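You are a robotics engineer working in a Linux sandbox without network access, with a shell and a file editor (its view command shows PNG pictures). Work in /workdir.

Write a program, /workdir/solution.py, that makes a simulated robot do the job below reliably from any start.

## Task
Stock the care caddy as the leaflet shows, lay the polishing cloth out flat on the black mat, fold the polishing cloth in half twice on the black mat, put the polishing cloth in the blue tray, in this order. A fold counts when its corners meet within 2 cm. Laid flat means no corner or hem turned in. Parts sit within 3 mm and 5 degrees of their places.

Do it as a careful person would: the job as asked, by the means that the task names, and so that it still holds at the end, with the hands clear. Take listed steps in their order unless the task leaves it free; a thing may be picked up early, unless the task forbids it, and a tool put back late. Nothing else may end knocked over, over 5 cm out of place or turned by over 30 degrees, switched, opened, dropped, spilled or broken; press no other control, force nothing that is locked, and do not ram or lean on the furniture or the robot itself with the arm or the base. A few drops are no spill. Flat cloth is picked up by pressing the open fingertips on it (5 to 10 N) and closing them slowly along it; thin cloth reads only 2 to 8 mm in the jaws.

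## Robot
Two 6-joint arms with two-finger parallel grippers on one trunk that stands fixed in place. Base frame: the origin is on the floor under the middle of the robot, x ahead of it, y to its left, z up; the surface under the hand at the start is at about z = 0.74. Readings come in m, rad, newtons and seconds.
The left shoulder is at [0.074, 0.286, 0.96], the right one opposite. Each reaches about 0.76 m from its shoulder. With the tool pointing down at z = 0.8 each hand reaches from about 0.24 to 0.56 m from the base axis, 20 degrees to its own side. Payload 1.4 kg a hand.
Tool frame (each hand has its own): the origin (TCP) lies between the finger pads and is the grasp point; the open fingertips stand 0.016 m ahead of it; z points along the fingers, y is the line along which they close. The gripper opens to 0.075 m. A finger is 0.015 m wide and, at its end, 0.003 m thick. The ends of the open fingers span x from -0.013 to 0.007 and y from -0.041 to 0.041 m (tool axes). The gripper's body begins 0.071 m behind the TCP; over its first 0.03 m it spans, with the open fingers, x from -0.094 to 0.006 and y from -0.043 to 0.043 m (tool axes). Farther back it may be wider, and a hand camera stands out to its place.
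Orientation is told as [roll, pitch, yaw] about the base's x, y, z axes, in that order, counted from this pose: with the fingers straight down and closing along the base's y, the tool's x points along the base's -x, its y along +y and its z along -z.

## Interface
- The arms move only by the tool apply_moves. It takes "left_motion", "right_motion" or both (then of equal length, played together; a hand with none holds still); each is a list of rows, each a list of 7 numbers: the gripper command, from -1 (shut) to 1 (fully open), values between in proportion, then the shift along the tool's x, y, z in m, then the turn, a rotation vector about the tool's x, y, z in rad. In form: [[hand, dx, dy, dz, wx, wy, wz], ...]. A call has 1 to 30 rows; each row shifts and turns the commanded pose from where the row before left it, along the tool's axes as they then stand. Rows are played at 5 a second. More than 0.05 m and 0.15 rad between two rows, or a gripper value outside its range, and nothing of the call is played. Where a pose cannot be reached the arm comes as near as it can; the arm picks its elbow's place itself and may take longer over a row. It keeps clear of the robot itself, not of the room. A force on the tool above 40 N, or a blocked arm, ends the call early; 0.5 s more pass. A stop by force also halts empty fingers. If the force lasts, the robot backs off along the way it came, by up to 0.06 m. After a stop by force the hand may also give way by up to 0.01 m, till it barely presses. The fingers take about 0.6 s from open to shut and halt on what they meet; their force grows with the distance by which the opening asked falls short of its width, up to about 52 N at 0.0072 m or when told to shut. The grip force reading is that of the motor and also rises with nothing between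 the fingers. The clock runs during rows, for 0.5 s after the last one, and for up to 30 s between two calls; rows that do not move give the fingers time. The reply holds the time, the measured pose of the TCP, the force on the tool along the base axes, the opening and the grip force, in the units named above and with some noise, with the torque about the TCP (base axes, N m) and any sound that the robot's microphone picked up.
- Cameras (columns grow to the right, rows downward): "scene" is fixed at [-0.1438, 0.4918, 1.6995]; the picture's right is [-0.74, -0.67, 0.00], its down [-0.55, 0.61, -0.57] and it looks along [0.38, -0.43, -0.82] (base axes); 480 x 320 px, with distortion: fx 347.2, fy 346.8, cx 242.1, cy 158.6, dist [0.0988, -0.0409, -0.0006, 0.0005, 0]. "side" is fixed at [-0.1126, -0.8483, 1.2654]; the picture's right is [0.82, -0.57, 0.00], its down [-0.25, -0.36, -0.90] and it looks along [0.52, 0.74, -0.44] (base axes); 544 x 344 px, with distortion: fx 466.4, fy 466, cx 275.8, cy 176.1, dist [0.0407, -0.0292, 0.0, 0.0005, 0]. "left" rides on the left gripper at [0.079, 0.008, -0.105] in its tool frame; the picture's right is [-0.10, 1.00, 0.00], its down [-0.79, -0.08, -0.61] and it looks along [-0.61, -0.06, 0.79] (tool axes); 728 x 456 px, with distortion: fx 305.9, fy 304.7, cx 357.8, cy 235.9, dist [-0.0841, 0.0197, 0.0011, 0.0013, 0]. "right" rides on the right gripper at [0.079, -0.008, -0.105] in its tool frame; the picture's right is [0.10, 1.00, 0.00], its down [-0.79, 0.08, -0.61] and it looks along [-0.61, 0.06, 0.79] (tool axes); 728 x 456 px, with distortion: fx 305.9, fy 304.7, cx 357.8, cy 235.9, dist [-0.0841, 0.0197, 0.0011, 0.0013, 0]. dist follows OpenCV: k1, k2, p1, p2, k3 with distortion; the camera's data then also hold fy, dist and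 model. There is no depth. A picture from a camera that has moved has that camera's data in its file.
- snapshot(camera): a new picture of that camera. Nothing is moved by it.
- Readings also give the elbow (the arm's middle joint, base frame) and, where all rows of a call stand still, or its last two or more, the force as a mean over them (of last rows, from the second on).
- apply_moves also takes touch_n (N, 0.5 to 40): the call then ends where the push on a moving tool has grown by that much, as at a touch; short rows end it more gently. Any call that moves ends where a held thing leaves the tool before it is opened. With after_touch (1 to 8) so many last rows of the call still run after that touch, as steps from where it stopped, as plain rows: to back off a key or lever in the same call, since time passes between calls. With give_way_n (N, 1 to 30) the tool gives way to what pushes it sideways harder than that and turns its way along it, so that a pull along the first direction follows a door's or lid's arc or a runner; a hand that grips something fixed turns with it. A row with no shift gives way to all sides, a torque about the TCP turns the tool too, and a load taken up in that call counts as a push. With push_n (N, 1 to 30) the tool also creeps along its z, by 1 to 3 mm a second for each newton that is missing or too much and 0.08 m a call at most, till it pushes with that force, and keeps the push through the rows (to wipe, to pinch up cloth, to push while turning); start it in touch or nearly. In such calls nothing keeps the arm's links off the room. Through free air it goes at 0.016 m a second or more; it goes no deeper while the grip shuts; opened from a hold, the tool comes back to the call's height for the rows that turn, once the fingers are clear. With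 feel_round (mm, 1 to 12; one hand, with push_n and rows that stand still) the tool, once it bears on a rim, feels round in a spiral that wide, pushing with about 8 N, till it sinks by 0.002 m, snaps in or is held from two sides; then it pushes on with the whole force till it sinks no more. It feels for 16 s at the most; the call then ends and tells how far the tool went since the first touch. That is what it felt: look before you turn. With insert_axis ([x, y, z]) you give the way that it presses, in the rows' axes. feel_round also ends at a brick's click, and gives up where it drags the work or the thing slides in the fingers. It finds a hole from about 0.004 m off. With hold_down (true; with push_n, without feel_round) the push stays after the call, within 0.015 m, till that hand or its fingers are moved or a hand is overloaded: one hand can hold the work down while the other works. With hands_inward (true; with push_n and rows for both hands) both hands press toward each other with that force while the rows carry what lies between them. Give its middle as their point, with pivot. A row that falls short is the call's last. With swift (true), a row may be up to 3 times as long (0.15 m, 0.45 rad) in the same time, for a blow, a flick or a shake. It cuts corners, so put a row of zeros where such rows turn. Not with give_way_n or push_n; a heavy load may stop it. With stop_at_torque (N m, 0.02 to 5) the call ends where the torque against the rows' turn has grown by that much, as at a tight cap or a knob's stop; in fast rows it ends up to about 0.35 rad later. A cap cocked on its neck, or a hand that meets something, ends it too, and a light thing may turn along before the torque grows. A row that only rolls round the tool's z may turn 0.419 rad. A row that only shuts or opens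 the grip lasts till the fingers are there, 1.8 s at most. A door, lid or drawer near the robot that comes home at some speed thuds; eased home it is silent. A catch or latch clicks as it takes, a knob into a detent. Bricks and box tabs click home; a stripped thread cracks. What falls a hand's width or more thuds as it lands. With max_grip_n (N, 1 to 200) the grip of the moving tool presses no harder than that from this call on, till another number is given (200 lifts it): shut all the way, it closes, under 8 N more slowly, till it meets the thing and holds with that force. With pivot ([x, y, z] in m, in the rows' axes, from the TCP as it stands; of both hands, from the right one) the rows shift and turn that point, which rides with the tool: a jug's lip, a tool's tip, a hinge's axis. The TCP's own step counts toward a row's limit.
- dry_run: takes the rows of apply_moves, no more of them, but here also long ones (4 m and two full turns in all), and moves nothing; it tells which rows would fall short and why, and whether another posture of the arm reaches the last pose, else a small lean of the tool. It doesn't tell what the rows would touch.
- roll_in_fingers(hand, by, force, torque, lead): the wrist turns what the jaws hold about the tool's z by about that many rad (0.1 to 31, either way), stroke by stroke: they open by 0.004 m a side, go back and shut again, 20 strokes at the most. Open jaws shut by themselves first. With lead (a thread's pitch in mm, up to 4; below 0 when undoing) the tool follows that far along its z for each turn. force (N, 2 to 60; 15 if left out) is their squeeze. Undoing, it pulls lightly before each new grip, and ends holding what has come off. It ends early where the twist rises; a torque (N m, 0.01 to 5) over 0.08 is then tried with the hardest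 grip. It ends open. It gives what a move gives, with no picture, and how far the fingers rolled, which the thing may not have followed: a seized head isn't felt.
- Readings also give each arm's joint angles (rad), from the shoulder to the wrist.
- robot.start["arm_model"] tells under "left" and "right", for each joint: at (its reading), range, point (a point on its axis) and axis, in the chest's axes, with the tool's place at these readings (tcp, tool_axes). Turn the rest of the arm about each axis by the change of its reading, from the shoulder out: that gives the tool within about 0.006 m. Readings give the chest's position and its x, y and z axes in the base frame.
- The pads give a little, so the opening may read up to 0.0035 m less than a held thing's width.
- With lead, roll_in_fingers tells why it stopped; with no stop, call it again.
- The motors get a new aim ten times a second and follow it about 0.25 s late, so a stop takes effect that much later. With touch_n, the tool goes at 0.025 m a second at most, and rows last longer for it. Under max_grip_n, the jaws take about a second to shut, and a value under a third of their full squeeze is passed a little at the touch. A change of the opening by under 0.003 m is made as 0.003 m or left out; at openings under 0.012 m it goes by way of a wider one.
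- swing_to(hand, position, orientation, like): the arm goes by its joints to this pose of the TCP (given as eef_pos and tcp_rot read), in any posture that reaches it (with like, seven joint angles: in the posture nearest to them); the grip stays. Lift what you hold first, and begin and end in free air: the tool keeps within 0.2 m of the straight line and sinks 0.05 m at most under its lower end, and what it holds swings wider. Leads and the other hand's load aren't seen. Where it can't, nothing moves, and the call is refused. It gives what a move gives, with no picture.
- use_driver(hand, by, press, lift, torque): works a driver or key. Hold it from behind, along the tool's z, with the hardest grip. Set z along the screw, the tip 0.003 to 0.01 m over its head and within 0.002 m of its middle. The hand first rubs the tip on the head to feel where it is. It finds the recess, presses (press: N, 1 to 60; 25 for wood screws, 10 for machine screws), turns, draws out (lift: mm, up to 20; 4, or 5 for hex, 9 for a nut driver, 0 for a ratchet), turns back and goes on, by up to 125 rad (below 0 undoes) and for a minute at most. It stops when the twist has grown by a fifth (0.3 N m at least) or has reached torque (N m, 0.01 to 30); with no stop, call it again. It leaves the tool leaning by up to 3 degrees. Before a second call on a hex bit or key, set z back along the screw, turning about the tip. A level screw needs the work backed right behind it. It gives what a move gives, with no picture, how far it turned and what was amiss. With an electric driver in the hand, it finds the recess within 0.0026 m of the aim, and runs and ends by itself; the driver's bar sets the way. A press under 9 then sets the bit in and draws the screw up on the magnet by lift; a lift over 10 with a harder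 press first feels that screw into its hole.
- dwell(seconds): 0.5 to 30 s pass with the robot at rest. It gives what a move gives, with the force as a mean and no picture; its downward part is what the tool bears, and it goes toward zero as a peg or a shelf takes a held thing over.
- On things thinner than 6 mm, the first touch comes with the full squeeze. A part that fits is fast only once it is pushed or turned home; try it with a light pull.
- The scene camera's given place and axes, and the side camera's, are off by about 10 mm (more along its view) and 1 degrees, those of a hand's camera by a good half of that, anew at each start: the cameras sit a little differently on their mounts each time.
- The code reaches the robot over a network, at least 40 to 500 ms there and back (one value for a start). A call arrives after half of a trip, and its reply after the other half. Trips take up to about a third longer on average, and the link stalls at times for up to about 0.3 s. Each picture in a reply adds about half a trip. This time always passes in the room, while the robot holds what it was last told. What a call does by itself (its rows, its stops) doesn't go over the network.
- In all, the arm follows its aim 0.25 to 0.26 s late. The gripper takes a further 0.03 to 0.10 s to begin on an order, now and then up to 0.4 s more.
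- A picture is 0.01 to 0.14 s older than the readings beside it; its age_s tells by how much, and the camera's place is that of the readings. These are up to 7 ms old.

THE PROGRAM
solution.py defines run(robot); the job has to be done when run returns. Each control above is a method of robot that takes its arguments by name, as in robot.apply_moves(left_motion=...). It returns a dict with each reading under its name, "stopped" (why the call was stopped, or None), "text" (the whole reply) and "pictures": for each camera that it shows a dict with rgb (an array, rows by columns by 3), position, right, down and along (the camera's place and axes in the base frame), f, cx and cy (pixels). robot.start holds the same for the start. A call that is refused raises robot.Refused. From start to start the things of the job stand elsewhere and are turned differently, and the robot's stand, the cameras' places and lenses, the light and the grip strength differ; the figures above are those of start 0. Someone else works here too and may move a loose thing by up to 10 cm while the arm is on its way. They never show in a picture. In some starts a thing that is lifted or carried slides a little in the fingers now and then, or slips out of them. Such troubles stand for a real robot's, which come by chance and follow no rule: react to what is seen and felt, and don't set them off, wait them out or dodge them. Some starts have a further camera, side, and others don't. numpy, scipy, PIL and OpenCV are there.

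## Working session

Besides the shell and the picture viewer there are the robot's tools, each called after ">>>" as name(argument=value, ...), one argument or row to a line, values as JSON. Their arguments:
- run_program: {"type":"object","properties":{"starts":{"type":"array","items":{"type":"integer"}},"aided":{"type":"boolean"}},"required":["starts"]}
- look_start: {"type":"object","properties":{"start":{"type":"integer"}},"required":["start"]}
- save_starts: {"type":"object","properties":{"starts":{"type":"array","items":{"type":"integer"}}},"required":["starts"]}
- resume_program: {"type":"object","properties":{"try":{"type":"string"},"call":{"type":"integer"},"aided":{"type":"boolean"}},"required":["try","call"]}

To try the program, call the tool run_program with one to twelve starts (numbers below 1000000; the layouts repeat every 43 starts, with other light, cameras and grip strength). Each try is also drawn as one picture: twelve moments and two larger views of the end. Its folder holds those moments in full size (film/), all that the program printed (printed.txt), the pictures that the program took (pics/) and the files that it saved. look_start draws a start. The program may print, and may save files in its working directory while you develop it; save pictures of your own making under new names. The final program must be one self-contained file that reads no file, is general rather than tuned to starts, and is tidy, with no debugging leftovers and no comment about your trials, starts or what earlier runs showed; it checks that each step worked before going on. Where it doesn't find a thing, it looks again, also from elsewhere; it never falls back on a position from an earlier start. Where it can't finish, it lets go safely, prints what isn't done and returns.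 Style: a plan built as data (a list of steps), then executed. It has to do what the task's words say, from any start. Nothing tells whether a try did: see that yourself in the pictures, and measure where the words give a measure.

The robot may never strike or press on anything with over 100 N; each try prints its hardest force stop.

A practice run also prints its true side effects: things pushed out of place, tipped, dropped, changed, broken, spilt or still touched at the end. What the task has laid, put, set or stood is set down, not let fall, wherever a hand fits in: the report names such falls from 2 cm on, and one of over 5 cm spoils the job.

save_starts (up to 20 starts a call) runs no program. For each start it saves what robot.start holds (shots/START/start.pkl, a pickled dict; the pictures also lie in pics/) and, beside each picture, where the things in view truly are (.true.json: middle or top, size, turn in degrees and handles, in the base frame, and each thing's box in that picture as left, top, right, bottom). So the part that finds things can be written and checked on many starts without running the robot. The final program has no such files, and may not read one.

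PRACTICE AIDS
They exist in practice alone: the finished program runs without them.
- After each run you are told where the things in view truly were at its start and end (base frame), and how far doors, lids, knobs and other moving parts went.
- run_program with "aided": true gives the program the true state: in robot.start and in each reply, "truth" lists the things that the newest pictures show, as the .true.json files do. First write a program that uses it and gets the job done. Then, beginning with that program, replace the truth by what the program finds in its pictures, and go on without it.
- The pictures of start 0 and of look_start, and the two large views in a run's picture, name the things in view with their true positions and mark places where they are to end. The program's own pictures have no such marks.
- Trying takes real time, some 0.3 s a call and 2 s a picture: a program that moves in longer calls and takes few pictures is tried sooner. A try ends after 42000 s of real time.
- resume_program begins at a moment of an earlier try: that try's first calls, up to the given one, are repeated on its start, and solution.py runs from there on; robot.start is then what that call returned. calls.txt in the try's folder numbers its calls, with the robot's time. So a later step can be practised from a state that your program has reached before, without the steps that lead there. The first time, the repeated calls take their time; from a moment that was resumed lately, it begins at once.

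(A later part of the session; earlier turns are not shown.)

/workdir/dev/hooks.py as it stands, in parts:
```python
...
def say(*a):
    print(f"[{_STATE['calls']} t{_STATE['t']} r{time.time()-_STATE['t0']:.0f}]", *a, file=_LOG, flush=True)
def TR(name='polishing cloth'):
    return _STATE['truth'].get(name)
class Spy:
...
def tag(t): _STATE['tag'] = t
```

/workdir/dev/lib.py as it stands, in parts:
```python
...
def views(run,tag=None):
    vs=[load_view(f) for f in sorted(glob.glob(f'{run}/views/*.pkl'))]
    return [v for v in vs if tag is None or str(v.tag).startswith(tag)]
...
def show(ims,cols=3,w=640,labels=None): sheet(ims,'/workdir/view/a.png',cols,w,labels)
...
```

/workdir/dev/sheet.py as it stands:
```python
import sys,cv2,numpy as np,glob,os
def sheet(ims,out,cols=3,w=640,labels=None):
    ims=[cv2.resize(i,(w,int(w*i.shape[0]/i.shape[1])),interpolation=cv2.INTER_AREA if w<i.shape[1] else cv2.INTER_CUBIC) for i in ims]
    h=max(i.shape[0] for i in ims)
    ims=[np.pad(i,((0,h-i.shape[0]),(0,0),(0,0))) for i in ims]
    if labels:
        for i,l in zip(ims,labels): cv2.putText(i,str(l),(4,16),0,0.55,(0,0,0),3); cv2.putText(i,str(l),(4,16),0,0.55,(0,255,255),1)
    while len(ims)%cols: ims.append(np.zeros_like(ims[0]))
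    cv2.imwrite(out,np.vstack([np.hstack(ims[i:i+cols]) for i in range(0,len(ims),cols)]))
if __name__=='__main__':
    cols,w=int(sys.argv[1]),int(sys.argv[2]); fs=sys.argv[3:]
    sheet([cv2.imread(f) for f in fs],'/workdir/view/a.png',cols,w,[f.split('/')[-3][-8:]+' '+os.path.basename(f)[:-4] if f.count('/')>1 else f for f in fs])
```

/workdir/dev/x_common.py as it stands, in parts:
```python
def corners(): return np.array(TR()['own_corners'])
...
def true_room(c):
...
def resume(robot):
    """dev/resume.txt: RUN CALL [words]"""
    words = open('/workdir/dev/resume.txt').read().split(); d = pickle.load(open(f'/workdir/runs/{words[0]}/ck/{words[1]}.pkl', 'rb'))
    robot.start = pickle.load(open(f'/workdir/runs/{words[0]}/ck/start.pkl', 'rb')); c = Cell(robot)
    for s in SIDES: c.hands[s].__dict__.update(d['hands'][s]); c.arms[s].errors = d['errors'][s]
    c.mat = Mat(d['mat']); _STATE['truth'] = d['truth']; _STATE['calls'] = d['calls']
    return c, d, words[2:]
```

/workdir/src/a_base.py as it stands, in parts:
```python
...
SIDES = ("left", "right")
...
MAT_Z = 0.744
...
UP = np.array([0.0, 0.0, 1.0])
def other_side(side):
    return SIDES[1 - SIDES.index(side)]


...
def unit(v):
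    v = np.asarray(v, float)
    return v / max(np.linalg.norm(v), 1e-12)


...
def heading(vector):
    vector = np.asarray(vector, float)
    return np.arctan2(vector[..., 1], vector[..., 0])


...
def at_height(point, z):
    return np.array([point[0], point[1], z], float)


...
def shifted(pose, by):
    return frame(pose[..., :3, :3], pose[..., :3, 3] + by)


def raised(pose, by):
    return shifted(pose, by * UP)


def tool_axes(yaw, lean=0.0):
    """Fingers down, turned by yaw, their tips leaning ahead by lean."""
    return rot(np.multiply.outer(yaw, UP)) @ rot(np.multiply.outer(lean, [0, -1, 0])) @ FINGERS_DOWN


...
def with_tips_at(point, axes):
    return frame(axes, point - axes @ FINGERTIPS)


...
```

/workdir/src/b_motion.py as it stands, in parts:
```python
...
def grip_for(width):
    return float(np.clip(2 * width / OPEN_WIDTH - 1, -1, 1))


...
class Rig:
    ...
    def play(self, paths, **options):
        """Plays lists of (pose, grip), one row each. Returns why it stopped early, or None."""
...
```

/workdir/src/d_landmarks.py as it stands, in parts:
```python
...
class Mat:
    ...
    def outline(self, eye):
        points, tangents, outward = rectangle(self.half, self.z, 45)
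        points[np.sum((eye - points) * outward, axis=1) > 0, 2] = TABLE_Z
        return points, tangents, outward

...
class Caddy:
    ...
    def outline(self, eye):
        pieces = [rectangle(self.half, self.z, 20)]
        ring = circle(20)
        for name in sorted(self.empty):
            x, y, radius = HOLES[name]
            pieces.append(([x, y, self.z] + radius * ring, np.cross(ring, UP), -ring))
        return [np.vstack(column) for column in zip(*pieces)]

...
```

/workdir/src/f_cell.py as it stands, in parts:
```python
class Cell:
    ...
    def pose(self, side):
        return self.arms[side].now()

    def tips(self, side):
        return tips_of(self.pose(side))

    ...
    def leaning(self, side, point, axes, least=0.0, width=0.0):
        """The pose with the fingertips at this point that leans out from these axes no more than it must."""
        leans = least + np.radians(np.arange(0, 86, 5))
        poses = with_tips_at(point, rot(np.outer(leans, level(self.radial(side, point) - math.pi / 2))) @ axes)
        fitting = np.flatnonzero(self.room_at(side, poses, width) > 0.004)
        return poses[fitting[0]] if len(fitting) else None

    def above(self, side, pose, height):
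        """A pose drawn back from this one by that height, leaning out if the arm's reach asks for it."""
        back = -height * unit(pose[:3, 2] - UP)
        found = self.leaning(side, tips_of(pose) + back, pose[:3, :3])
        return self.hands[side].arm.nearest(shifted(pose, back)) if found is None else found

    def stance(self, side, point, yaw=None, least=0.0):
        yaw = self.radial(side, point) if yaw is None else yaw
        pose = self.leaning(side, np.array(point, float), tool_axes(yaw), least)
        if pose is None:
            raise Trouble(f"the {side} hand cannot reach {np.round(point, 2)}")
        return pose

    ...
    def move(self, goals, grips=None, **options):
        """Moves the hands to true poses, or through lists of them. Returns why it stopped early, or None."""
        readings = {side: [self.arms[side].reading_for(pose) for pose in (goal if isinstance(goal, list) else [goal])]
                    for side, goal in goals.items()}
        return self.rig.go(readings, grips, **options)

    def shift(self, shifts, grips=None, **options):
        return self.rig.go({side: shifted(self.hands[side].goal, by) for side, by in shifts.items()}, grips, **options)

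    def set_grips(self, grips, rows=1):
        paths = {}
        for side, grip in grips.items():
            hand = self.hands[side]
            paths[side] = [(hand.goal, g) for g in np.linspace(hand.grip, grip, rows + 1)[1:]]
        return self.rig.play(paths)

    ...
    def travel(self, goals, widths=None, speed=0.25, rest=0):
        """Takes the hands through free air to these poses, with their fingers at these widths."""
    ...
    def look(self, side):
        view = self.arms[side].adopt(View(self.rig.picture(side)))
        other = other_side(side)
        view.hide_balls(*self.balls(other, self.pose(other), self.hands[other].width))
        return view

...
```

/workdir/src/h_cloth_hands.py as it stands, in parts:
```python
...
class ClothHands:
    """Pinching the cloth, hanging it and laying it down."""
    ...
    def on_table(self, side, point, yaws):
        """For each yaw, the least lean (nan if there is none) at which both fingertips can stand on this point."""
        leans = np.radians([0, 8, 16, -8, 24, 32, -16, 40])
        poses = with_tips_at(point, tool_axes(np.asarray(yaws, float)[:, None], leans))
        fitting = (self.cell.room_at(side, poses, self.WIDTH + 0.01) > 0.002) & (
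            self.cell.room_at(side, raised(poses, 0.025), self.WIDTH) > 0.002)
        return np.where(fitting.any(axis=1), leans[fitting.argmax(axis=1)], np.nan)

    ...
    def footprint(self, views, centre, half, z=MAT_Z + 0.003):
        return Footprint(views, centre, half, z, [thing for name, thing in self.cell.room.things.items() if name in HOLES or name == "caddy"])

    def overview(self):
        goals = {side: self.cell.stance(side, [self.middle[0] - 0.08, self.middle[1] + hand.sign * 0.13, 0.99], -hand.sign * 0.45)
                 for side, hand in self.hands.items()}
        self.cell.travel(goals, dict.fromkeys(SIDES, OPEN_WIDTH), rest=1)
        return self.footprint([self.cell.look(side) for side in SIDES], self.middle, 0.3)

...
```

```bash
cd /workdir; for f in dev/hooks.py dev/x_common.py dev/x_cloth5.py dev/x_fold1.py dev/x_fold2.py dev/lib.py dev/xs.py dev/seq.py dev/mk.sh dev/fake.py; do echo "#### $f"; cat $f; done
```

```text
#### dev/hooks.py

# ---------------- development hooks ----------------
import pickle, time, os, sys, traceback
np.set_printoptions(precision=3, suppress=True, linewidth=200)
_LOG = open('log.txt', 'w')
_STATE = dict(calls=0, truth={}, t0=time.time(), shots=0, t=0)
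def say(*a):
    print(f"[{_STATE['calls']} t{_STATE['t']} r{time.time()-_STATE['t0']:.0f}]", *a, file=_LOG, flush=True)
def TR(name='polishing cloth'):
    return _STATE['truth'].get(name)
class Spy:
    def __init__(self, robot):
        self._r = robot; self.start = robot.start; self.Refused = robot.Refused
        _STATE['truth'].update({t['name']: t for t in robot.start.get('truth', [])})
    def __getattr__(self, name):
        f = getattr(self._r, name)
        def call(**kw):
            r = f(**kw); _STATE['calls'] += 1; _STATE['t'] = r.get('t', _STATE['t'])
            _STATE['truth'].update({t['name']: t for t in r.get('truth', [])})
            odd = {k: v for k, v in r.items() if k not in ('text', 'truth', 'pictures', 't', 'taken') and not k.startswith(('left_', 'right_', 'chest')) and 'joints allow' not in k and v is not None}
            if odd: say('   note', name, {k: v for k, v in kw.items() if 'motion' not in k}, str(odd)[:330])
            return r
        return call
    def __getstate__(self): return dict(start=self.start)
    def __setstate__(self, d): self.__dict__.update(d); self._r = None
_look = Cell.look
def _spy_look(self, side, *a, **k):
    v = _look(self, side, *a, **k); _STATE['shots'] += 1
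    os.makedirs('views', exist_ok=True)
    v.name = f"{_STATE['calls']:03d}_{side}"
    d = {k: x for k, x in v.__dict__.items() if k not in ('images', 'hidden', 'rgb')}
    d['png'] = cv2.imencode('.png', v.rgb)[1]; d['hid'] = np.packbits(v.hidden); d['truth'] = dict(_STATE['truth']); d['tag'] = _STATE.get('tag')
    d['tools'] = {s: self.pose(s) for s in SIDES}; d['widths'] = {s: self.hands[s].width for s in SIDES}; d['mat'] = None if self.mat is None else self.mat.place
    pickle.dump(d, open(f'views/{v.name}.pkl', 'wb'))
    return v
Cell.look = _spy_look
def tag(t): _STATE['tag'] = t
#### dev/x_common.py

def corners(): return np.array(TR()['own_corners'])
def report(c, t):
    k = corners(); say(t, 'L', c.tips('left'), c.hands['left'].width, 'R', c.tips('right'), c.hands['right'].width, 'K', str(k.tolist()).replace(' ', ''), TR()['lies_open'])
def true_room(c):
    m = c.mat.place
    c.room.things['leaflet'] = Block(frame(rot([0, 0.32, 0]), [m[0]+0.29, m[1]-0.17, 0.855]), (0.05, 0.31, 0.16))
    c.room.things['caddy'] = Block(frame(np.eye(3), [m[0]+0.07, m[1]-0.325, 0.753]), (*CADDY_HALF, 0.013))
    t = TR('blue tray')
    if t: c.room.things['tray'] = Block(frame(rot([0, 0, math.radians(t['yaw'])]), t['centre']), (0.103, 0.103, 0.01))
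    for n in HOLES:
        t = TR(n)
        if t: c.room.things[n] = Post(at_height(t['centre'], t['foot_top_z'][1]), t['size'][0]/2)
def spy(cls, name, text=None):
    f = getattr(cls, name)
    def g(self, *a, **k):
        r = f(self, *a, **k); report(self.cell, name + ' -> ' + str(r)[:40]); return r
    setattr(cls, name, g)
for _n in ('pinch', 'stretch', 'let_go'): spy(ClothHands, _n)
_ov = ClothHands.overview
def _overview(self):
    tag('over'); f = _ov(self); tag('pre'); report(self.cell, 'OVER area %.4f' % f.area); checkpoint(self.cell); return f
ClothHands.overview = _overview
def checkpoint(c, **more):
    os.makedirs('ck', exist_ok=True)
    st = {k: v for k, v in c.rig.robot.start.items() if k != 'pictures'}
    if not os.path.exists('ck/start.pkl'): pickle.dump(dict(st, pictures={s: c.rig.robot.start['pictures'][s] for s in SIDES}), open('ck/start.pkl', 'wb'))
    pickle.dump(dict(hands={s: {k: v for k, v in h.__dict__.items() if k != 'arm'} for s, h in c.hands.items()}, errors={s: a.errors for s, a in c.arms.items()},
                     mat=c.mat.place, truth=dict(_STATE['truth']), calls=_STATE['calls'], **more), open(f"ck/{_STATE['calls']}.pkl", 'wb'))
def resume(robot):
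    """dev/resume.txt: RUN CALL [words]"""
    words = open('/workdir/dev/resume.txt').read().split(); d = pickle.load(open(f'/workdir/runs/{words[0]}/ck/{words[1]}.pkl', 'rb'))
    robot.start = pickle.load(open(f'/workdir/runs/{words[0]}/ck/start.pkl', 'rb')); c = Cell(robot)
    for s in SIDES: c.hands[s].__dict__.update(d['hands'][s]); c.arms[s].errors = d['errors'][s]
    c.mat = Mat(d['mat']); _STATE['truth'] = d['truth']; _STATE['calls'] = d['calls']
    return c, d, words[2:]
#### dev/x_cloth5.py

def label(f):
    k = corners(); tips = f.tips()
    for t in tips:
        d = np.linalg.norm((k - t.point)[:, :2], axis=1); t.id = int(np.argmin(d)) if d.min() < 0.02 else None; t.second = np.sort(d)[1]; t.alone = t.second > 0.035
        say('   tip', t.point[:2], 'ang %.0f blunt %.0f' % (np.degrees(t.angle), np.degrees(t.blunt)), np.array(t.arms), t.id, d.min().round(3), t.alone)
    return tips
def square(f):
    box = cv2.minAreaRect((f.outline[:, :2]*1000).astype(np.float32)); w, h = np.array(box[1])/1000
    pts = np.c_[cv2.boxPoints(box)/1000, np.full(4, f.z)]
    near = np.array([f.outline[np.argmin(np.linalg.norm(f.outline-p, axis=1))] for p in pts])
    miss = np.linalg.norm(near-pts, axis=1)
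    say('   box %.3f %.3f fill %.3f' % (w, h, f.area/w/h), miss)
    return w, h, f.area/w/h, miss, near
def along_outline(f, tip, way, d):
    i = np.argmin(np.linalg.norm(f.outline-tip.point, axis=1)); n = len(f.outline)
    p = f.outline[(i+way*d) % n]; t = unit(f.outline[(i+way*(d-10)+8) % n] - f.outline[(i+way*(d-10)-8) % n])
    return p, np.cross(UP, t)
def quality(t): return (1 - min(1, abs(t.angle-1.57)/0.7))*0.5 + min(min(t.arms), 0.08)/0.16
def flatten(c, h):
    m = c.mat.place; mid = np.array([m[0]+0.17, m[1]+0.35, 0.744]); vs = []; tag('heap')
    for dx, dy in ((-0.17, 0.06), (-0.13, -0.07)):
        c.travel({'left': c.stance('left', [mid[0]+dx, mid[1]+dy, 0.95], heading([0.25, -dy])), 'right': c.home('right')}, {'left': OPEN_WIDTH, 'right': 0.0}, rest=1); vs.append(c.look('left'))
    f = h.footprint(vs, mid, 0.24, TABLE_Z + 0.003); tag('pre')
    tracks = [(tr.cost*0.3 + t.blunt*0.5 + t.angle*0.5 - 3*abs(t.point[1]-f.middle[1])*3, t.id, tr) for t in label(f) for tr in [h.plan_drape(h.grasp(t))] if tr]
    _, i, tr = min(tracks, key=lambda t: t[0]); say('drape', i, tr.cost, tr.side); h.drape(tr)
    last = 'drape'; held = []
    for it in range(9):
        f = h.overview(); tips = label(f); w, hh, fill, miss, near = square(f)
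        if min(w, hh) > 0.255 and fill > 0.91 and miss.max() < 0.018 and abs(w-hh) < 0.018: say('FLAT', it); return f
        if it == 8: return None
        k = corners(); acts = []
        for t in tips: t.q = quality(t) - 0.5*any(apart(t.point, p) < 0.05 for p in held)
        for i, a in enumerate(tips):
            if a.id is not None: acts.append((1 + a.q*0.5 + 0.5*a.alone - (last == 'drape')*0.3, 'drape', a, None))
            else: acts.append((a.q*0.5, 'drape', a, None))
            for b in tips[:i]:
                d = apart(a.point, b.point); n = (a.id is not None) + (b.id is not None)
                if d < 0.15: continue
                if n == 2 and (a.id-b.id) % 2 == 1:
                    if a.alone and b.alone: acts.append((4 + a.q + b.q + (d > 0.22), 'adj', a, b))
                    elif max(a.angle, b.angle) > 1.2 and d > 0.22: acts.append((2.5 + 0.2*(a.q + b.q), 'apex', a, b))
                if d > 0.3:
                    for x, y in ((a, b), (b, a)):
                        if y.id is not None and y.angle > 1.2 and max(y.arms) > 0.07: acts.append((2.8 + 0.3*y.q, 'skew', x, y))
                elif d > 0.22 and n == 1 and last == 'drape': acts.append((1.2 + 0.5*(a.q + b.q), 'any', a, b))
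        for score, kind, a, b in sorted(acts, key=lambda p: -p[0])[:7]:
            if kind == 'drape':
                plan = h.plan_drape(h.grasp(a))
            else:
                ga, gb = h.grasp(a), h.grasp(b); width = 0.24 if kind in ('adj', 'apex') else 0.3
                if kind == 'apex': ga, gb = [h.grasp(t, 0.026 if t.alone else 0.062) for t in (a, b)]
                if kind == 'skew':
                    p, inw = along_outline(f, b, 1 if b.arms[1] > b.arms[0] else -1, int(1000*min(max(b.arms)-0.012, 0.11))); gb = Grasp(at_height(p + 0.016*inw, MAT_Z), unit(inw + b.inward), b.point)
                plan = h.plan_spread(ga, gb, f.middle, width)
            say('  act', kind, a.id, b and b.id, round(score, 2), plan and (round(plan.cost, 2) if kind == 'drape' else (round(plan[0], 2), plan[2], [round(math.degrees(t.yaw)) for t in plan[1]])))
            if plan and (kind == 'drape' or plan[0] < 3): break
        if not plan: return None
        last = kind
        try:
            if kind == 'drape': h.drape(plan)
            else:
                width = h.hang(plan[1])
                if width: h.lay(plan[1], width, plan[2])
        except Hindered: say('HINDERED'); h.put_down()
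        held = [c.tips(s) for s in SIDES] if kind != 'drape' else []
def run(robot):
    robot = Spy(robot); c = Cell(robot); tag('survey')
    c.survey(); say('mat', c.mat.place, TR('black mat')['top']); true_room(c)
    h = ClothHands(c)
    try: flatten(c, h)
    except Exception: say(traceback.format_exc())
#### dev/x_fold1.py

def square(f):
    box = cv2.minAreaRect((f.outline[:, :2]*1000).astype(np.float32)); w, h = np.array(box[1])/1000
    pts = np.c_[cv2.boxPoints(box)/1000, np.full(4, f.z)]
    near = np.array([f.outline[np.argmin(np.linalg.norm(f.outline-p, axis=1))] for p in pts])
    miss = np.linalg.norm(near-pts, axis=1)
    say('   box %.3f %.3f fill %.3f' % (w, h, f.area/w/h), miss)
    return w, h, f.area/w/h, miss, near
def arc(a, b, height):
    return [(at_height(a + s*(b-a), b[2] + up*height), s) for s, up in ((0.1, 0.3), (0.3, 0.8), (0.5, 1.0), (0.7, 0.8), (0.88, 0.4), (0.98, 0.12), (1.0, 0.0))]
def rel(c, t):
    k = corners()
    for s in SIDES:
        d = k - c.tips(s); i = np.argsort(np.linalg.norm(d, axis=1))[:2]
        say('  ', t, s, 'w', c.hands[s].width, 'corner-tips', i, (d[i]*1000).round(0).tolist())
def meet(t):
    k = corners(); D = np.linalg.norm(k[:, None, :2]-k[None, :, :2], axis=2)
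    say('MEET', t, {f'{i}{j}': int(D[i, j]*1000) for i in range(4) for j in range(i) if D[i, j] < 0.09}, TR()['lies_open'], {a: b for a, b in TR().items() if a not in ('own_corners', 'box', 'name')})
def fold1(c, h, near, kind, way):
    order = near[np.argsort(way*near[:, 0])]; src, dst = order[:2], order[2:]
    src, dst = [dict(zip(SIDES, p[np.argsort(-p[:, 1])])) for p in (src, dst)]
    L = np.mean([apart(src[s], dst[s]) for s in SIDES]); tracks = {}; inw = {}
    du, de, ridge = dict(A=(0.018, 0.018, 'b'), D=(0.018, 0.018, 'b'), E1=(0.005, 0.027, 'u'), E2=(0.005, 0.048, 'u'), E3=(0.004, 0.012, 'u'), B=(0.025, 0.008, 'e'), B2=(0.010, 0.012, 'e'))[kind]
    for s, o in zip(SIDES, SIDES[::-1]):
        u = unit(dst[s]-src[s]); e = unit(src[o]-src[s]); rd = heading(dict(b=u+e, u=u, e=e)[ridge])
        g = Grasp(at_height(src[s] + du*u + de*e, MAT_Z), unit(u+e), src[s]); inw[s] = unit(e-u) if kind == 'A' else e if ridge == 'u' else np.zeros(3)
        end = at_height(dst[s] - (du if kind == 'A' else 0.004)*u + de*unit(dst[o]-dst[s]), MAT_Z+0.005)
        turn = wrap(heading(inw[s]) - heading(g.inward)) if kind == 'A' else 0
        tracks[s] = [h.track(s, g, (cost + 2*abs(wrap(yaw-rd, math.pi)), yaw, lean), arc(g.point, end, 0.42*L), turn) for cost, yaw, lean in h.options(s, g, rd)]
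    best = h.best_pair(tracks); say('fold1', kind, [(round(t.cost, 2), round(math.degrees(t.yaw))) for t in best])
    if not h.take(best): return
    rel(c, 'pinched'); tag('x pinched'); [c.look(s) for s in SIDES]; rel(c, 'pinched')
    c.move({t.side: t.poses[1:4] for t in best}, speed=0.13); tag('x top'); [c.look(s) for s in SIDES]; rel(c, 'top')
    c.move({t.side: t.poses[4:] for t in best}, speed=0.13); tag('x held'); [c.look(s) for s in SIDES]; rel(c, 'held'); meet('held')
    h.let_go(inw); tag('x free'); [c.look(s) for s in SIDES]; meet('free')
def run(robot):
    robot = Spy(robot); c, d, words = resume(robot); true_room(c); h = ClothHands(c)
    n = int(os.path.basename(os.getcwd())[:3]) - int(words[0]); kind = words[1:][n]; say('variant', kind)
    try:
        f = h.footprint([c.look(s) for s in SIDES], h.middle, 0.3)
        fold1(c, h, square(f)[4], kind, 1 if c.mat.place[0] < 0.42 else -1); f = h.overview(); square(f); meet('end')
    except Exception: say(traceback.format_exc())
#### dev/x_fold2.py

def square(f):
    box = cv2.minAreaRect((f.outline[:, :2]*1000).astype(np.float32)); w, h = np.array(box[1])/1000
    pts = np.c_[cv2.boxPoints(box)/1000, np.full(4, f.z)]
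    near = np.array([f.outline[np.argmin(np.linalg.norm(f.outline-p, axis=1))] for p in pts])
    miss = np.linalg.norm(near-pts, axis=1)
    say('   box %.3f %.3f fill %.3f' % (w, h, f.area/w/h), miss)
    return w, h, f.area/w/h, miss, near
def meet(t):
    k = corners(); D = np.linalg.norm(k[:, None, :2]-k[None, :, :2], axis=2)
    say('MEET', t, {f'{i}{j}': int(D[i, j]*1000) for i in range(4) for j in range(i) if D[i, j] < 0.09}, TR()['lies_open'], 'top', TR()['top_z'], k.tolist())
def release(c, h, sides, ahead, wipe):
    h.cell.rig.play({s: [(shifted(c.hands[s].goal, share*h.WIDTH/2*ahead), grip_for(share*h.WIDTH)) for share in (0.25, 0.5, 0.75, 1, 1)] for s in sides})
    if wipe: c.shift({s: wipe*ahead + 0.006*UP for s in sides}, speed=0.06)
    c.move({s: c.above(s, c.pose(s), 0.06) for s in sides}, persist=True)
def double(c, h, points, way, end):
    mid = np.mean(list(points.values()), axis=0); tracks = {}; ridge = heading(points['left']-points['right'])
    for s, p in points.items():
        turn = wrap(heading(way) + math.pi/2 - ridge, math.pi); off = rot(turn*UP) @ (p - mid) * (1 + P['taut']/0.256)
        st = [(at_height(p, MAT_Z + z), 0.0) for z in (0.07, 0.13, 0.185)] + [(at_height(end - back*way, MAT_Z + z) + off, 1.0) for back, z in P['profile']]
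        g = Grasp(at_height(p, MAT_Z), -way)
        tracks[s] = [h.track(s, g, (cost + 3*abs(wrap(yaw-ridge, math.pi)), yaw, lean), st, turn) for cost, yaw, lean in h.options(s, g, ridge)]
    best = h.best_pair(tracks)
    say('double', [(round(t.cost, 2), round(math.degrees(t.yaw))) for t in best], points, corners().tolist())
    if not h.take(best): return
    c.move({t.side: t.poses[1:5] for t in best}, speed=0.13); tag('x top'); [c.look(s) for s in SIDES]; meet('top')
    c.move({t.side: t.poses[5:] for t in best}, speed=0.13); meet('held')
    release(c, h, SIDES, way, 0.025); meet('free')
def scoop(c, h, s, pose, inward, pin, W):
    hand = c.hands[s]; c.move({s: [raised(pose, 0.018), pose]}, speed=0.12, rest=1)
    deeper = np.clip((P.get('force', 7) - hand.force[2]) / 450, -0.012, 0.02); ws = list(np.linspace(W, 0.006, int(W/0.008))) + [0]
    c.rig.play({s: [(shifted(hand.goal, -deeper*UP + pin*(W-w)/2*inward), grip_for(w)) for w in ws]}); say('closed', hand.width, hand.force)
    c.move({s: raised(shifted(pose, pin*W/2*inward), 0.03)}, {s: -1.0}, speed=0.1, persist=True)
    say('scoop', hand.width, 'K-tips', ((corners()-c.tips(s))*1000).round(0).tolist())
def flap(c, h, near):
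    s = P.get('side', 'right'); sg = P.get('sg', -1); O = other_side(s); o = near[np.argsort(sg*near[:, 1])]; R, L = [p[np.argsort(-p[:, 0])] for p in (o[:2], o[2:])]
    u = unit(L.mean(0)-R.mean(0)); e = unit(R[1]-R[0]); W = P['W']; axis = np.cross(UP, u)
    if P['kind'] == 'bis':
        inw = unit(u+e); p = R[0] + P['depth']*inw; ridge = heading(inw); out = unit(u-e); end = L[0] - P['short']*out; turn = P['turn']*np.sign(np.cross(-inw, -out)[2]); D = apart(R[0], L[0]); pin = 0
    else:
        a = R[0] + P['s']*e; b = L[0] + P['s']*unit(L[1]-L[0]); D = apart(a, b); p = a + P['du']*u; ridge = heading(e); out = u; end = b - P['short']*u; turn = 0; pin = P['pin']
    p = at_height(p, MAT_Z); rad = c.radial(s, p); yaw = rad + wrap(ridge - rad, math.pi); lean = h.on_table(s, p, [yaw])[0]; say('yaw', yaw, lean, turn)
    c.travel({O: c.stance(O, [0.36, h.middle[1]+c.hands[O].sign*0.33, 0.88], -c.hands[O].sign*1.2, 0.5)})
    dip = rot(-math.radians(P.get('dip', 0))*axis)
    pose = with_tips_at(p + W/2*math.sin(math.radians(P.get('dip', 0)))*UP, dip @ tool_axes(yaw, lean)); c.travel({s: c.above(s, pose, 0.05)}, {s: W}, rest=1); c.rig.trim([s])
    scoop(c, h, s, pose, u, pin, W); tag('x pinched'); c.look(s)
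    if np.sort(np.linalg.norm(corners()-c.tips(s), axis=1))[1] > 0.05 or np.sort(corners()[:, 2][np.argsort(np.linalg.norm(corners()-c.tips(s), axis=1))[:2]])[0] < 0.753: return
    a2 = p + pin*W/2*u; end = at_height(end, MAT_Z + 0.012); poses = []
    for share, up in ((0.12, 0.35), (0.3, 0.8), (0.5, 1.0), (0.7, 0.88), (0.88, 0.55), (0.98, 0.2), (1.0, 0.0)):
        point = at_height(a2 + share*(end-a2), end[2] + up*P['high']*D); axes = rot(math.radians(P['tilt'])*min(1, 1.3*share)*axis) @ tool_axes(yaw + turn*min(1, 1.3*share), lean*max(0, 1-2*share))
        poses.append(c.leaning(s, point, axes))
    c.move({s: poses[:4]}, speed=0.13); tag('x top'); c.look(s)
    c.move({s: poses[4:]}, speed=0.13); tag('x held'); c.look(s); meet('held'); say('K-tips', ((corners()-c.tips(s))*1000).round(0).tolist())
    c.set_grips({s: grip_for(0.024)}, 3)
    c.shift({s: 0.04*out + 0.004*UP}, speed=0.06); c.shift({s: 0.02*out + 0.06*UP}); tag('x free'); c.look(s); meet('free')
G = dict(profile=[(0.21, 0.185), (0.205, 0.135), (0.19, 0.115), (0.13, 0.105), (0.07, 0.06), (0.03, 0.025), (0.008, 0.012), (0, 0.004)], taut=0.008)
F = dict(kind='edge', s=0.05, du=0.008, pin=1, tilt=35, short=0.02, high=0.42, W=0.045)
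Bi = dict(kind='bis', depth=0.028, W=0.075, short=0.012, turn=1.0, tilt=0, high=0.45)
VAR = dict(G=G, P1=dict(Bi, depth=0.032), P2=dict(Bi, sg=1, depth=0.026, turn=0.6), P3=dict(F, dip=6), P4=dict(F, dip=11))
def run(robot):
    global P
    robot = Spy(robot); c, d, words = resume(robot); true_room(c); h = ClothHands(c)
    n = int(os.path.basename(os.getcwd())[:3]) - int(words[0]); kind = words[1:][n]; say('variant', kind); P = VAR[kind]
    X, Y = np.eye(3)[:2]
    try:
        f = h.footprint([c.look(s) for s in SIDES], h.middle, 0.3); near = square(f)[4]
        if kind[0] == 'G':
            o = near[np.argsort(near[:, 1])]; r, l = o[:2].mean(0), o[2:].mean(0); e = unit(l-r)
            double(c, h, dict(left=l-0.012*e, right=r+0.012*e), -X, at_height(h.middle - 0.10*X, 0))
        else: flap(c, h, near)
        f = h.overview(); near = square(f)[4]; meet('end')
    except Exception: say(traceback.format_exc())
#### dev/lib.py
import sys,pickle,glob,json,os
_ns={}
for f in sorted(glob.glob('/workdir/src/*.py')): exec(compile(open(f).read(),f,'exec'),globals())
sys.path.insert(0,'/workdir/dev')
from sheet import sheet
np.set_printoptions(precision=4,suppress=True,linewidth=160)
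def start(s): return pickle.load(open(f'/workdir/shots/{s}/start.pkl','rb'))
def truth(s):
    th={}
    for f in glob.glob(f'/workdir/shots/{s}/pics/*.true.json'):
        for t in json.load(open(f))['things']: th[t['name']]=t
    return th
STARTS=sorted(int(x) for x in os.listdir('/workdir/shots'))
def zoom(im,x0,y0,x1,y1,k=3,step=20,gain=1.0):
    c=cv2.resize(np.clip(im[y0:y1,x0:x1]*gain,0,255).astype(np.uint8),None,fx=k,fy=k,interpolation=cv2.INTER_CUBIC)
    for x in range(-(-x0//step)*step,x1,step):
        X=int((x-x0+.5)*k); cv2.line(c,(X,0),(X,8),(0,0,255)); cv2.putText(c,str(x),(X-12,20),0,0.38,(0,0,255))
        for y in range(-(-y0//step)*step,y1,step): cv2.circle(c,(X,int((y-y0+.5)*k)),1,(0,0,255),-1)
    for y in range(-(-y0//step)*step,y1,step):
        Y=int((y-y0+.5)*k); cv2.putText(c,str(y),(0,Y+4),0,0.38,(0,0,255))
    return c
def load_view(f):
    d=pickle.load(open(f,'rb')); v=View.__new__(View); v.__dict__.update(d); v.images={}
    v.rgb=cv2.imdecode(d['png'],1); v.hidden=np.unpackbits(d['hid'])[:v.height*v.width].reshape(v.height,v.width)>0
    return v
def views(run,tag=None):
    vs=[load_view(f) for f in sorted(glob.glob(f'{run}/views/*.pkl'))]
    return [v for v in vs if tag is None or str(v.tag).startswith(tag)]
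def marked(v):
    im=v.rgb[...,::-1].copy(); c=v.truth.get('polishing cloth')
    if c:
        for i,p in enumerate(v.project(np.array(c['own_corners']))):
            if np.isfinite(p).all() and abs(p).max()<3000: cv2.circle(im,tuple(np.round(p).astype(int)),7,[(0,0,255),(255,0,0),(255,0,255),(255,255,0)][i],2)
    return im
def ortho(vs,centre,half=0.27,z=MAT_Z+0.003,step=0.001):
    g=level_grid([*centre[:2],0],(half,half),step,z); acc=np.zeros(g.shape,np.float32); best=np.full(g.shape[:2],-9.0)
    for v in vs:
        px=v.project(g); ok=sample((~v.hidden).astype(np.float32),px)>.99
        d=g-v.pose[:3,3]; sc=np.where(ok,-np.linalg.norm(d[...,:2],axis=2),-9); up=sc>best
        acc[up]=sample(v.rgb,px)[up]; best=np.maximum(best,sc)
    return acc[...,::-1].astype(np.uint8).copy(),g
def drawtop(vs,centre,half=0.27,z=MAT_Z+0.003,tips=True):
    im,g=ortho(vs,centre,half,z); P=lambda p:(int(round((p[1]-g[0,0,1])/.001)),int(round((p[0]-g[0,0,0])/.001)))
    f=Footprint(vs,centre,half,z)
    if tips:
        for t in f.tips(): cv2.line(im,P(t.point),P(t.point-0.015*t.inward),(0,0,255),2)
    for i,p in enumerate(vs[0].truth['polishing cloth']['own_corners']): cv2.circle(im,P(p),6,[(0,0,255),(255,0,0),(255,0,255),(255,255,0)][i],2)
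    return im[::-1,::-1].copy()
def show(ims,cols=3,w=640,labels=None): sheet(ims,'/workdir/view/a.png',cols,w,labels)
class Still:
    Refused=RuntimeError
    def __init__(s,n): s.start=start(n)
def cell_at(n,mat=None):
    c=Cell(Still(n)); m=truth(n)['black mat']['top'] if mat is None else mat; c.mat=Mat([m[0],m[1],0]); return c
def virtual(c,side,pose,width,otherpose=None):
    v=View(c.rig.robot.start['pictures'][side]); v.pose=pose@c.arms[side].mount(); v.hidden=gripper_mask(v,c.arms[side].finger_mount,width)
    if otherpose is not None: v.hide_balls(*c.balls(SIDES[1-SIDES.index(side)],otherpose,width))
    return v
#### dev/xs.py
"""xs.py RUN... : close views tagged x..., and the last overview"""
from lib import *
ims=[];labs=[]; W=int(os.environ.get('W',330))
for r in sys.argv[1:]:
    run=glob.glob(f'runs/{r}_start*')[0] if '_' not in r else f'runs/{r}'
    for v in views(run,os.environ.get('T','x')):
        p=v.project(tips_of(v.tool)); im=marked(v); y0=int(np.clip(p[1]-170,0,v.height-300)); x0=int(p[0]-170)
        ims.append(im[y0:y0+300,x0:x0+340][::-1,::-1].copy()); labs.append(f'{r} {v.tag} {v.side[0]}')
    vs=views(run,'over')
    for a,b in zip(vs[::2],vs[1::2]): ims.append(drawtop([a,b],a.mat,0.22,tips=False)); labs.append(r)
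show(ims,int(os.environ.get('C',5)),W,labs)
#### dev/seq.py
from lib import *
run=sys.argv[1]; ims=[];labs=[]; N=int(os.environ.get('N',8))
for s in sys.argv[2:]:
    vs=views(f'runs/{run}_start{s}','over'); row=[]
    for a,b in zip(vs[::2],vs[1::2]): row.append((drawtop([a,b],a.mat,0.26),f'{s}:{a.name[:3]} {a.truth["polishing cloth"]["lies_open"]}'))
    row=row[:N]+[(np.zeros((521,521,3),np.uint8),'')]*(N-len(row))
    ims+=[r[0] for r in row]; labs+=[r[1] for r in row]
show(ims,int(os.environ.get('C',N)),int(os.environ.get('W',250)),labs)
#### dev/mk.sh
#!/bin/bash
cd /workdir; cat src/*.py "$@" > solution.py; python3 -m py_compile solution.py && wc -l solution.py; date
#### dev/fake.py
"""kinematic stand-in for the robot, to catch slips in the code before a real run"""
import sys,pickle,json,glob,os,numpy as np,importlib.util
s=int(sys.argv[1]); os.makedirs(f'/tmp/fake/start{s}',exist_ok=True); os.chdir(f'/tmp/fake/start{s}')
sp=importlib.util.spec_from_file_location('solution','/workdir/solution.py'); S=importlib.util.module_from_spec(sp); sys.modules['solution']=S; sp.loader.exec_module(S)
st=pickle.load(open(f'/workdir/shots/{s}/start.pkl','rb')); th={}
for f in glob.glob(f'/workdir/shots/{s}/pics/*.true.json'):
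    for t in json.load(open(f))['things']: th[t['name']]=t
st['truth']=list(th.values())
class R:
    Refused=RuntimeError; start=st
    def __init__(s):
        s.K={k:S.Kinematics(st,k) for k in S.SIDES}; s.p={k:s.K[k].first for k in S.SIDES}; s.q={k:s.K[k].solve(s.p[k]) for k in S.SIDES}; s.r=dict(st); s.t=0
        for k in S.SIDES: s.K[k].range[2,0]=0.38
    def apply_moves(s,**kw):
        for k in S.SIDES:
            for row in kw.get(k+'_motion',[]):
                assert np.linalg.norm(row[1:4])<=0.05 and np.linalg.norm(row[4:])<=0.15 and abs(row[0])<=1,row
                s.p[k]=s.p[k]@S.nudge(np.array(row[1:])); q=s.K[k].solve(s.p[k])
                if not s.K[k].allows(q): print('unreachable row',k,s.p[k][:3,3].round(3),q.round(2),S._STATE['calls'])
                else: s.q[k]=q
                s.r[k+'_gripper_width']=max(0.003,(row[0]+1)/2*0.075)
            s.r[k+'_eef_pos']=s.p[k][:3,3]; s.r[k+'_tcp_rot']=S.Rotation.from_matrix(s.p[k][:3,:3]@S.FINGERS_DOWN).as_euler('xyz'); s.r[k+'_joint angles']=np.insert(s.q[k],2,0)
        s.t+=0.6+0.2*max(len(v) for k,v in kw.items() if 'motion' in k); s.r['t']=round(s.t,1); s.r.pop('arm_model',None)
        return dict(s.r)
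    def snapshot(s,camera):
        pic=dict(st['pictures'].get(camera,st['pictures']['scene']))
        if camera in S.SIDES:
            v=S.View(pic); v.pose=s.p[camera]@S.inverse(s.K[camera].first)@v.told
            pic.update(position=v.pose[:3,3],right=v.pose[:3,0],down=v.pose[:3,1],along=v.pose[:3,2])
            if not hasattr(s,'rays'): s.rays=v.local_rays(np.stack(np.meshgrid(np.arange(v.width),np.arange(v.height)),-1))
            r=s.rays@v.pose[:3,:3].T; P=v.pose[:3,3]+r*((0.744-v.pose[2,3])/np.minimum(r[...,2:],-1e-6))
            im=np.zeros((v.height,v.width,3),np.uint8); im[:]=(110,150,120); m=np.array(th['black mat']['top'])
            im[(abs(P-m)[...,:2]<S.MAT_HALF).all(-1)]=(110,110,115)
            if S._STATE.get('tag')!='survey':
                im[(abs(P-m)[...,:2]<[0.11,0.14]).all(-1)]=(240,200,90); im[(abs(P-th['polishing cloth']['centre'])[...,:2]<0.06).all(-1)]=(240,200,90)
            pic['rgb']=im
            if S._STATE.get('tag')=='over': S._STATE['truth']['polishing cloth']['own_corners']=(m+np.array([[1,1,0],[1,-1,0],[-1,-1,0],[-1,1,0]])*[0.11,0.14,0]).round(3).tolist()
        return dict(pictures={camera:pic},stopped=None)
    def dry_run(s,**kw): return dict(text='all rows can be reached')
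S.run(R()); print(open('log.txt').read()[-int(sys.argv[2]) if len(sys.argv)>2 else -1200:])
```

View /workdir/start0/pics/000_scene.png

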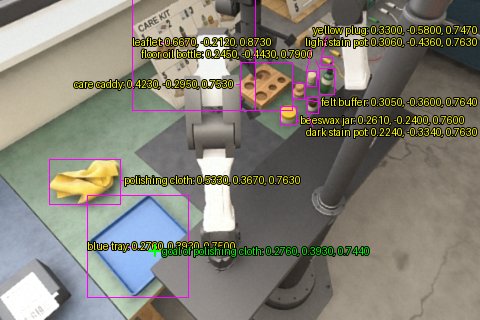

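```bash
cd /workdir; ls runs/020_start8/views | tail; cat > dev/t.py <<'E'
from lib import *
vs=views('runs/020_start8'); print([(v.name,v.tag) for v in vs])
ims=[v.rgb[::-1,::-1,::-1].copy() for v in vs[-4:]]
show(ims,2,728)
E
./py dev/t.py; grep -h "MEET\|box" runs/020_start8/log.txt | cut -c1-260
```

```text
082_left.pkl
083_right.pkl
089_left.pkl
090_right.pkl
096_left.pkl
097_right.pkl
[('082_left', None), ('083_right', None), ('089_left', 'x top'), ('090_right', 'x top'), ('096_left', 'over'), ('097_right', 'over')]
[83 t0 r4]    box 0.289 0.287 fill 0.954 [0.005 0.005 0.009 0.002]
[90 t154.9 r69] MEET top {'21': 22, '30': 25} 0.12 top 0.947 [[0.588, -0.203, 0.805], [0.599, 0.065, 0.834], [0.577, 0.067, 0.792], [0.564, -0.211, 0.801]]
[91 t158.6 r98] MEET held {'21': 29, '30': 15} 0.5 top 0.763 [[0.483, -0.208, 0.763], [0.476, 0.061, 0.76], [0.505, 0.06, 0.745], [0.482, -0.223, 0.75]]
[94 t162.4 r124] MEET free {'21': 29, '30': 17} 0.53 top 0.765 [[0.47, -0.194, 0.765], [0.449, 0.072, 0.76], [0.479, 0.072, 0.745], [0.472, -0.211, 0.751]]
[97 t165.4 r131]    box 0.154 0.295 fill 0.929 [0.002 0.009 0.009 0.01 ]
[97 t165.4 r131] MEET end {'21': 29, '30': 17} 0.53 top 0.765 [[0.47, -0.194, 0.765], [0.449, 0.072, 0.76], [0.479, 0.072, 0.745], [0.472, -0.211, 0.751]]
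```

View /workdir/view/a.png

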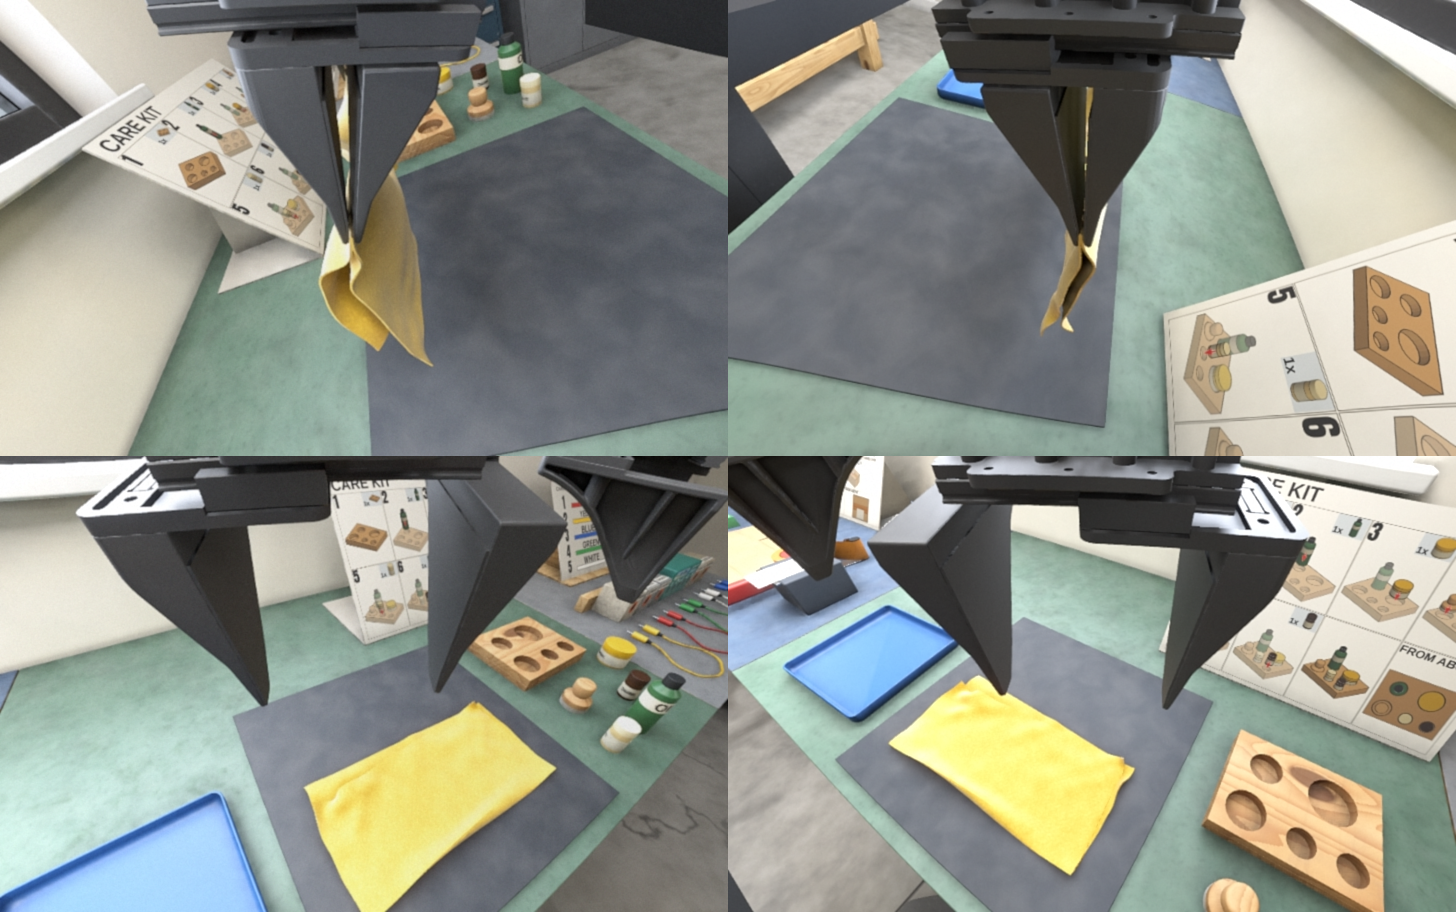

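```bash
cd /workdir; cat > dev/x_fold3.py <<'E'

def square(f):
    box = cv2.minAreaRect((f.outline[:, :2]*1000).astype(np.float32)); w, h = np.array(box[1])/1000
    pts = np.c_[cv2.boxPoints(box)/1000, np.full(4, f.z)]
    near = np.array([f.outline[np.argmin(np.linalg.norm(f.outline-p, axis=1))] for p in pts])
    miss = np.linalg.norm(near-pts, axis=1)
    say('   box %.3f %.3f fill %.3f' % (w, h, f.area/w/h), miss)
    return w, h, f.area/w/h, miss, near
def meet(t):
    k = corners(); D = np.linalg.norm(k[:, None, :2]-k[None, :, :2], axis=2)
    say('MEET', t, {f'{i}{j}': int(D[i, j]*1000) for i in range(4) for j in range(i) if D[i, j] < 0.09}, TR()['lies_open'], 'top', TR()['top_z'], str((k*1000).round().astype(int).tolist()).replace(' ', ''))
X, Y = np.eye(3)[:2]
def shot(c, s, t): tag('x ' + t); c.look(s); meet(t)
def press_close(c, s, pose, W, force, rows=None, slide=0, end=0.0):
    hand = c.hands[s]; c.travel({s: c.above(s, pose, 0.04)}, {s: W}, rest=1); c.move({s: [raised(pose, 0.018), pose]}, speed=0.12, rest=1)
    for _ in range(3):
        if abs(force - hand.force[2]) < 2: break
        c.shift({s: -UP*np.clip((force - hand.force[2]) / 500, -0.012, 0.016)}, rest=2)
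    say('pressed', hand.force, c.tips(s))
    ws = list(np.linspace(W, max(end, 0.006), rows or int(W/0.008))) + [end]
    c.rig.play({s: [(shifted(hand.goal, slide*(W-w)/2), grip_for(w)) for w in ws]}); say('closed', hand.width, hand.force)
    c.move({s: raised(shifted(pose, slide*W/2), 0.03)}, {s: grip_for(end)}, speed=0.1, persist=True); say('lifted', hand.width)
def lay2(c, h, s, p, yaw, way, end, profile):
    poses = [c.leaning(s, at_height(p, MAT_Z + z), tool_axes(yaw)) for z in (0.07, 0.13, 0.185)] + [c.leaning(s, at_height(end - back*way, MAT_Z + z), tool_axes(yaw)) for back, z in profile]
    c.move({s: poses[:1]}, speed=0.13); shot(c, s, 'low'); c.move({s: poses[1:4]}, speed=0.13); shot(c, s, 'top')
    o = other_side(s); tag('x other'); c.look(o)
    c.move({s: poses[4:]}, speed=0.13); meet('held')
    W = 0.04
    c.rig.play({s: [(shifted(c.hands[s].goal, share*W/2*way), grip_for(share*W)) for share in (0.25, 0.5, 0.75, 1, 1)]})
    c.shift({s: 0.025*way + 0.006*UP}, speed=0.06); c.move({s: c.above(s, c.pose(s), 0.06)}, persist=True)
PROFILE = [(0.21, 0.185), (0.205, 0.135), (0.19, 0.115), (0.13, 0.105), (0.07, 0.06), (0.03, 0.025), (0.008, 0.012), (0, 0.006)]
def second(c, h, near, s=0.075, W=0.045, force=7, regrasp=None, rows=None, side='right'):
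    o = near[np.argsort(near[:, 0])]; fold, free = o[:2].mean(0), o[2:].mean(0); e = unit(free-fold); yaw = heading(e); O = other_side(side)
    c.travel({O: c.stance(O, [0.30, h.middle[1]+c.hands[O].sign*0.30, 0.88], -c.hands[O].sign*0.9, 0.5)})
    p = at_height(fold + s*e, MAT_Z); pose = with_tips_at(p, tool_axes(yaw, h.on_table(side, p, [yaw])[0]))
    press_close(c, side, pose, W, force, rows); shot(c, side, 'pinched')
    if regrasp:
        c.move({side: raised(pose, regrasp[1])}); c.set_grips({side: grip_for(0.06)}, 3); c.move({side: raised(pose, 0.09)}); shot(c, side, 'ridge')
        p = at_height(fold + regrasp[0]*e, MAT_Z); pose = with_tips_at(p, tool_axes(yaw, h.on_table(side, p, [yaw])[0]))
        press_close(c, side, pose, 0.075, force, rows); shot(c, side, 'again')
    if c.hands[side].width < 0.0024 and s > 0.03: return
    way = np.cross(UP, e); lay2(c, h, side, p, yaw, way, p + 0.1*way, PROFILE)
VAR = dict(T1=lambda *a: second(*a, W=0.06, force=18), T2=lambda *a: second(*a, s=0.012, W=0.06), T3=lambda *a: second(*a, s=0.012, W=0.075, regrasp=(0.06, 0.04)),
           T4=lambda *a: second(*a, s=0.04, W=0.075, force=12, rows=3))
def run(robot):
    robot = Spy(robot); c, d, words = resume(robot); true_room(c); h = ClothHands(c)
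    n = int(os.path.basename(os.getcwd())[:3]) - int(words[0]); kind = words[1:][n]; say('variant', kind)
    try:
        f = h.footprint([c.look(s) for s in SIDES], h.middle, 0.3); near = square(f)[4]
        VAR[kind](c, h, near)
        f = h.overview(); near = square(f)[4]; meet('end')
    except Exception: say(traceback.format_exc())
E
echo "020_start8 97 28 T1 T2 T3 T4" > dev/resume.txt; dev/mk.sh dev/hooks.py dev/x_common.py dev/x_fold3.py
```

```text
1494 solution.py
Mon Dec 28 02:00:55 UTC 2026
```

>>> resume_program(
  try="runs/020_start8",
  call=97,
  aided=true,
)

```text
start 8: the program ran to its end; ended at 193 s after 22 calls; force stops 0; side effects: none; picture: runs/028_start8/film.png
truly, at the start (base frame, m): floor oil bottle middle [0.314, -0.403, 0.79], turned -117.0 degrees; beeswax jar middle [0.422, -0.539, 0.76], turned 117.0 degrees; felt buffer middle [0.393, -0.356, 0.764], turned 5.0 degrees; light stain pot middle [0.314, -0.329, 0.763], turned 89.0 degrees; dark stain pot middle [0.355, -0.461, 0.763], turned -173.0 degrees; polishing cloth middle [0.61, 0.236, 0.764], its own corners [[0.577, 0.231, 0.741], [0.613, 0.154, 0.741], [0.541, 0.197, 0.779], [0.698, 0.308, 0.741]], 18% lying open; black mat top [0.453, -0.07, 0.744], turned -90.0 degrees; tray top [0.41, 0.253, 0.744], turned -87.0 degrees; care caddy middle [0.523, -0.395, 0.753], turned -90.0 degrees; blue tray middle [0.41, 0.253, 0.75], turned -87.0 degrees
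truly, at the end (base frame, m): floor oil bottle middle [0.314, -0.403, 0.79], turned -117.0 degrees; beeswax jar middle [0.422, -0.539, 0.76], turned 117.0 degrees; felt buffer middle [0.393, -0.356, 0.764], turned 5.0 degrees; light stain pot middle [0.314, -0.329, 0.763], turned 89.0 degrees; dark stain pot middle [0.355, -0.461, 0.763], turned -173.0 degrees; polishing cloth middle [0.413, -0.013, 0.751], its own corners [[0.494, -0.035, 0.766], [0.441, -0.055, 0.745], [0.487, -0.083, 0.75], [0.489, -0.081, 0.754]], 28% lying open; black mat top [0.453, -0.07, 0.744], turned -90.0 degrees; tray top [0.41, 0.253, 0.744], turned -87.0 degrees; blue tray middle [0.41, 0.253, 0.75], turned -87.0 degrees; care caddy middle [0.523, -0.395, 0.753], turned -90.0 degrees
```

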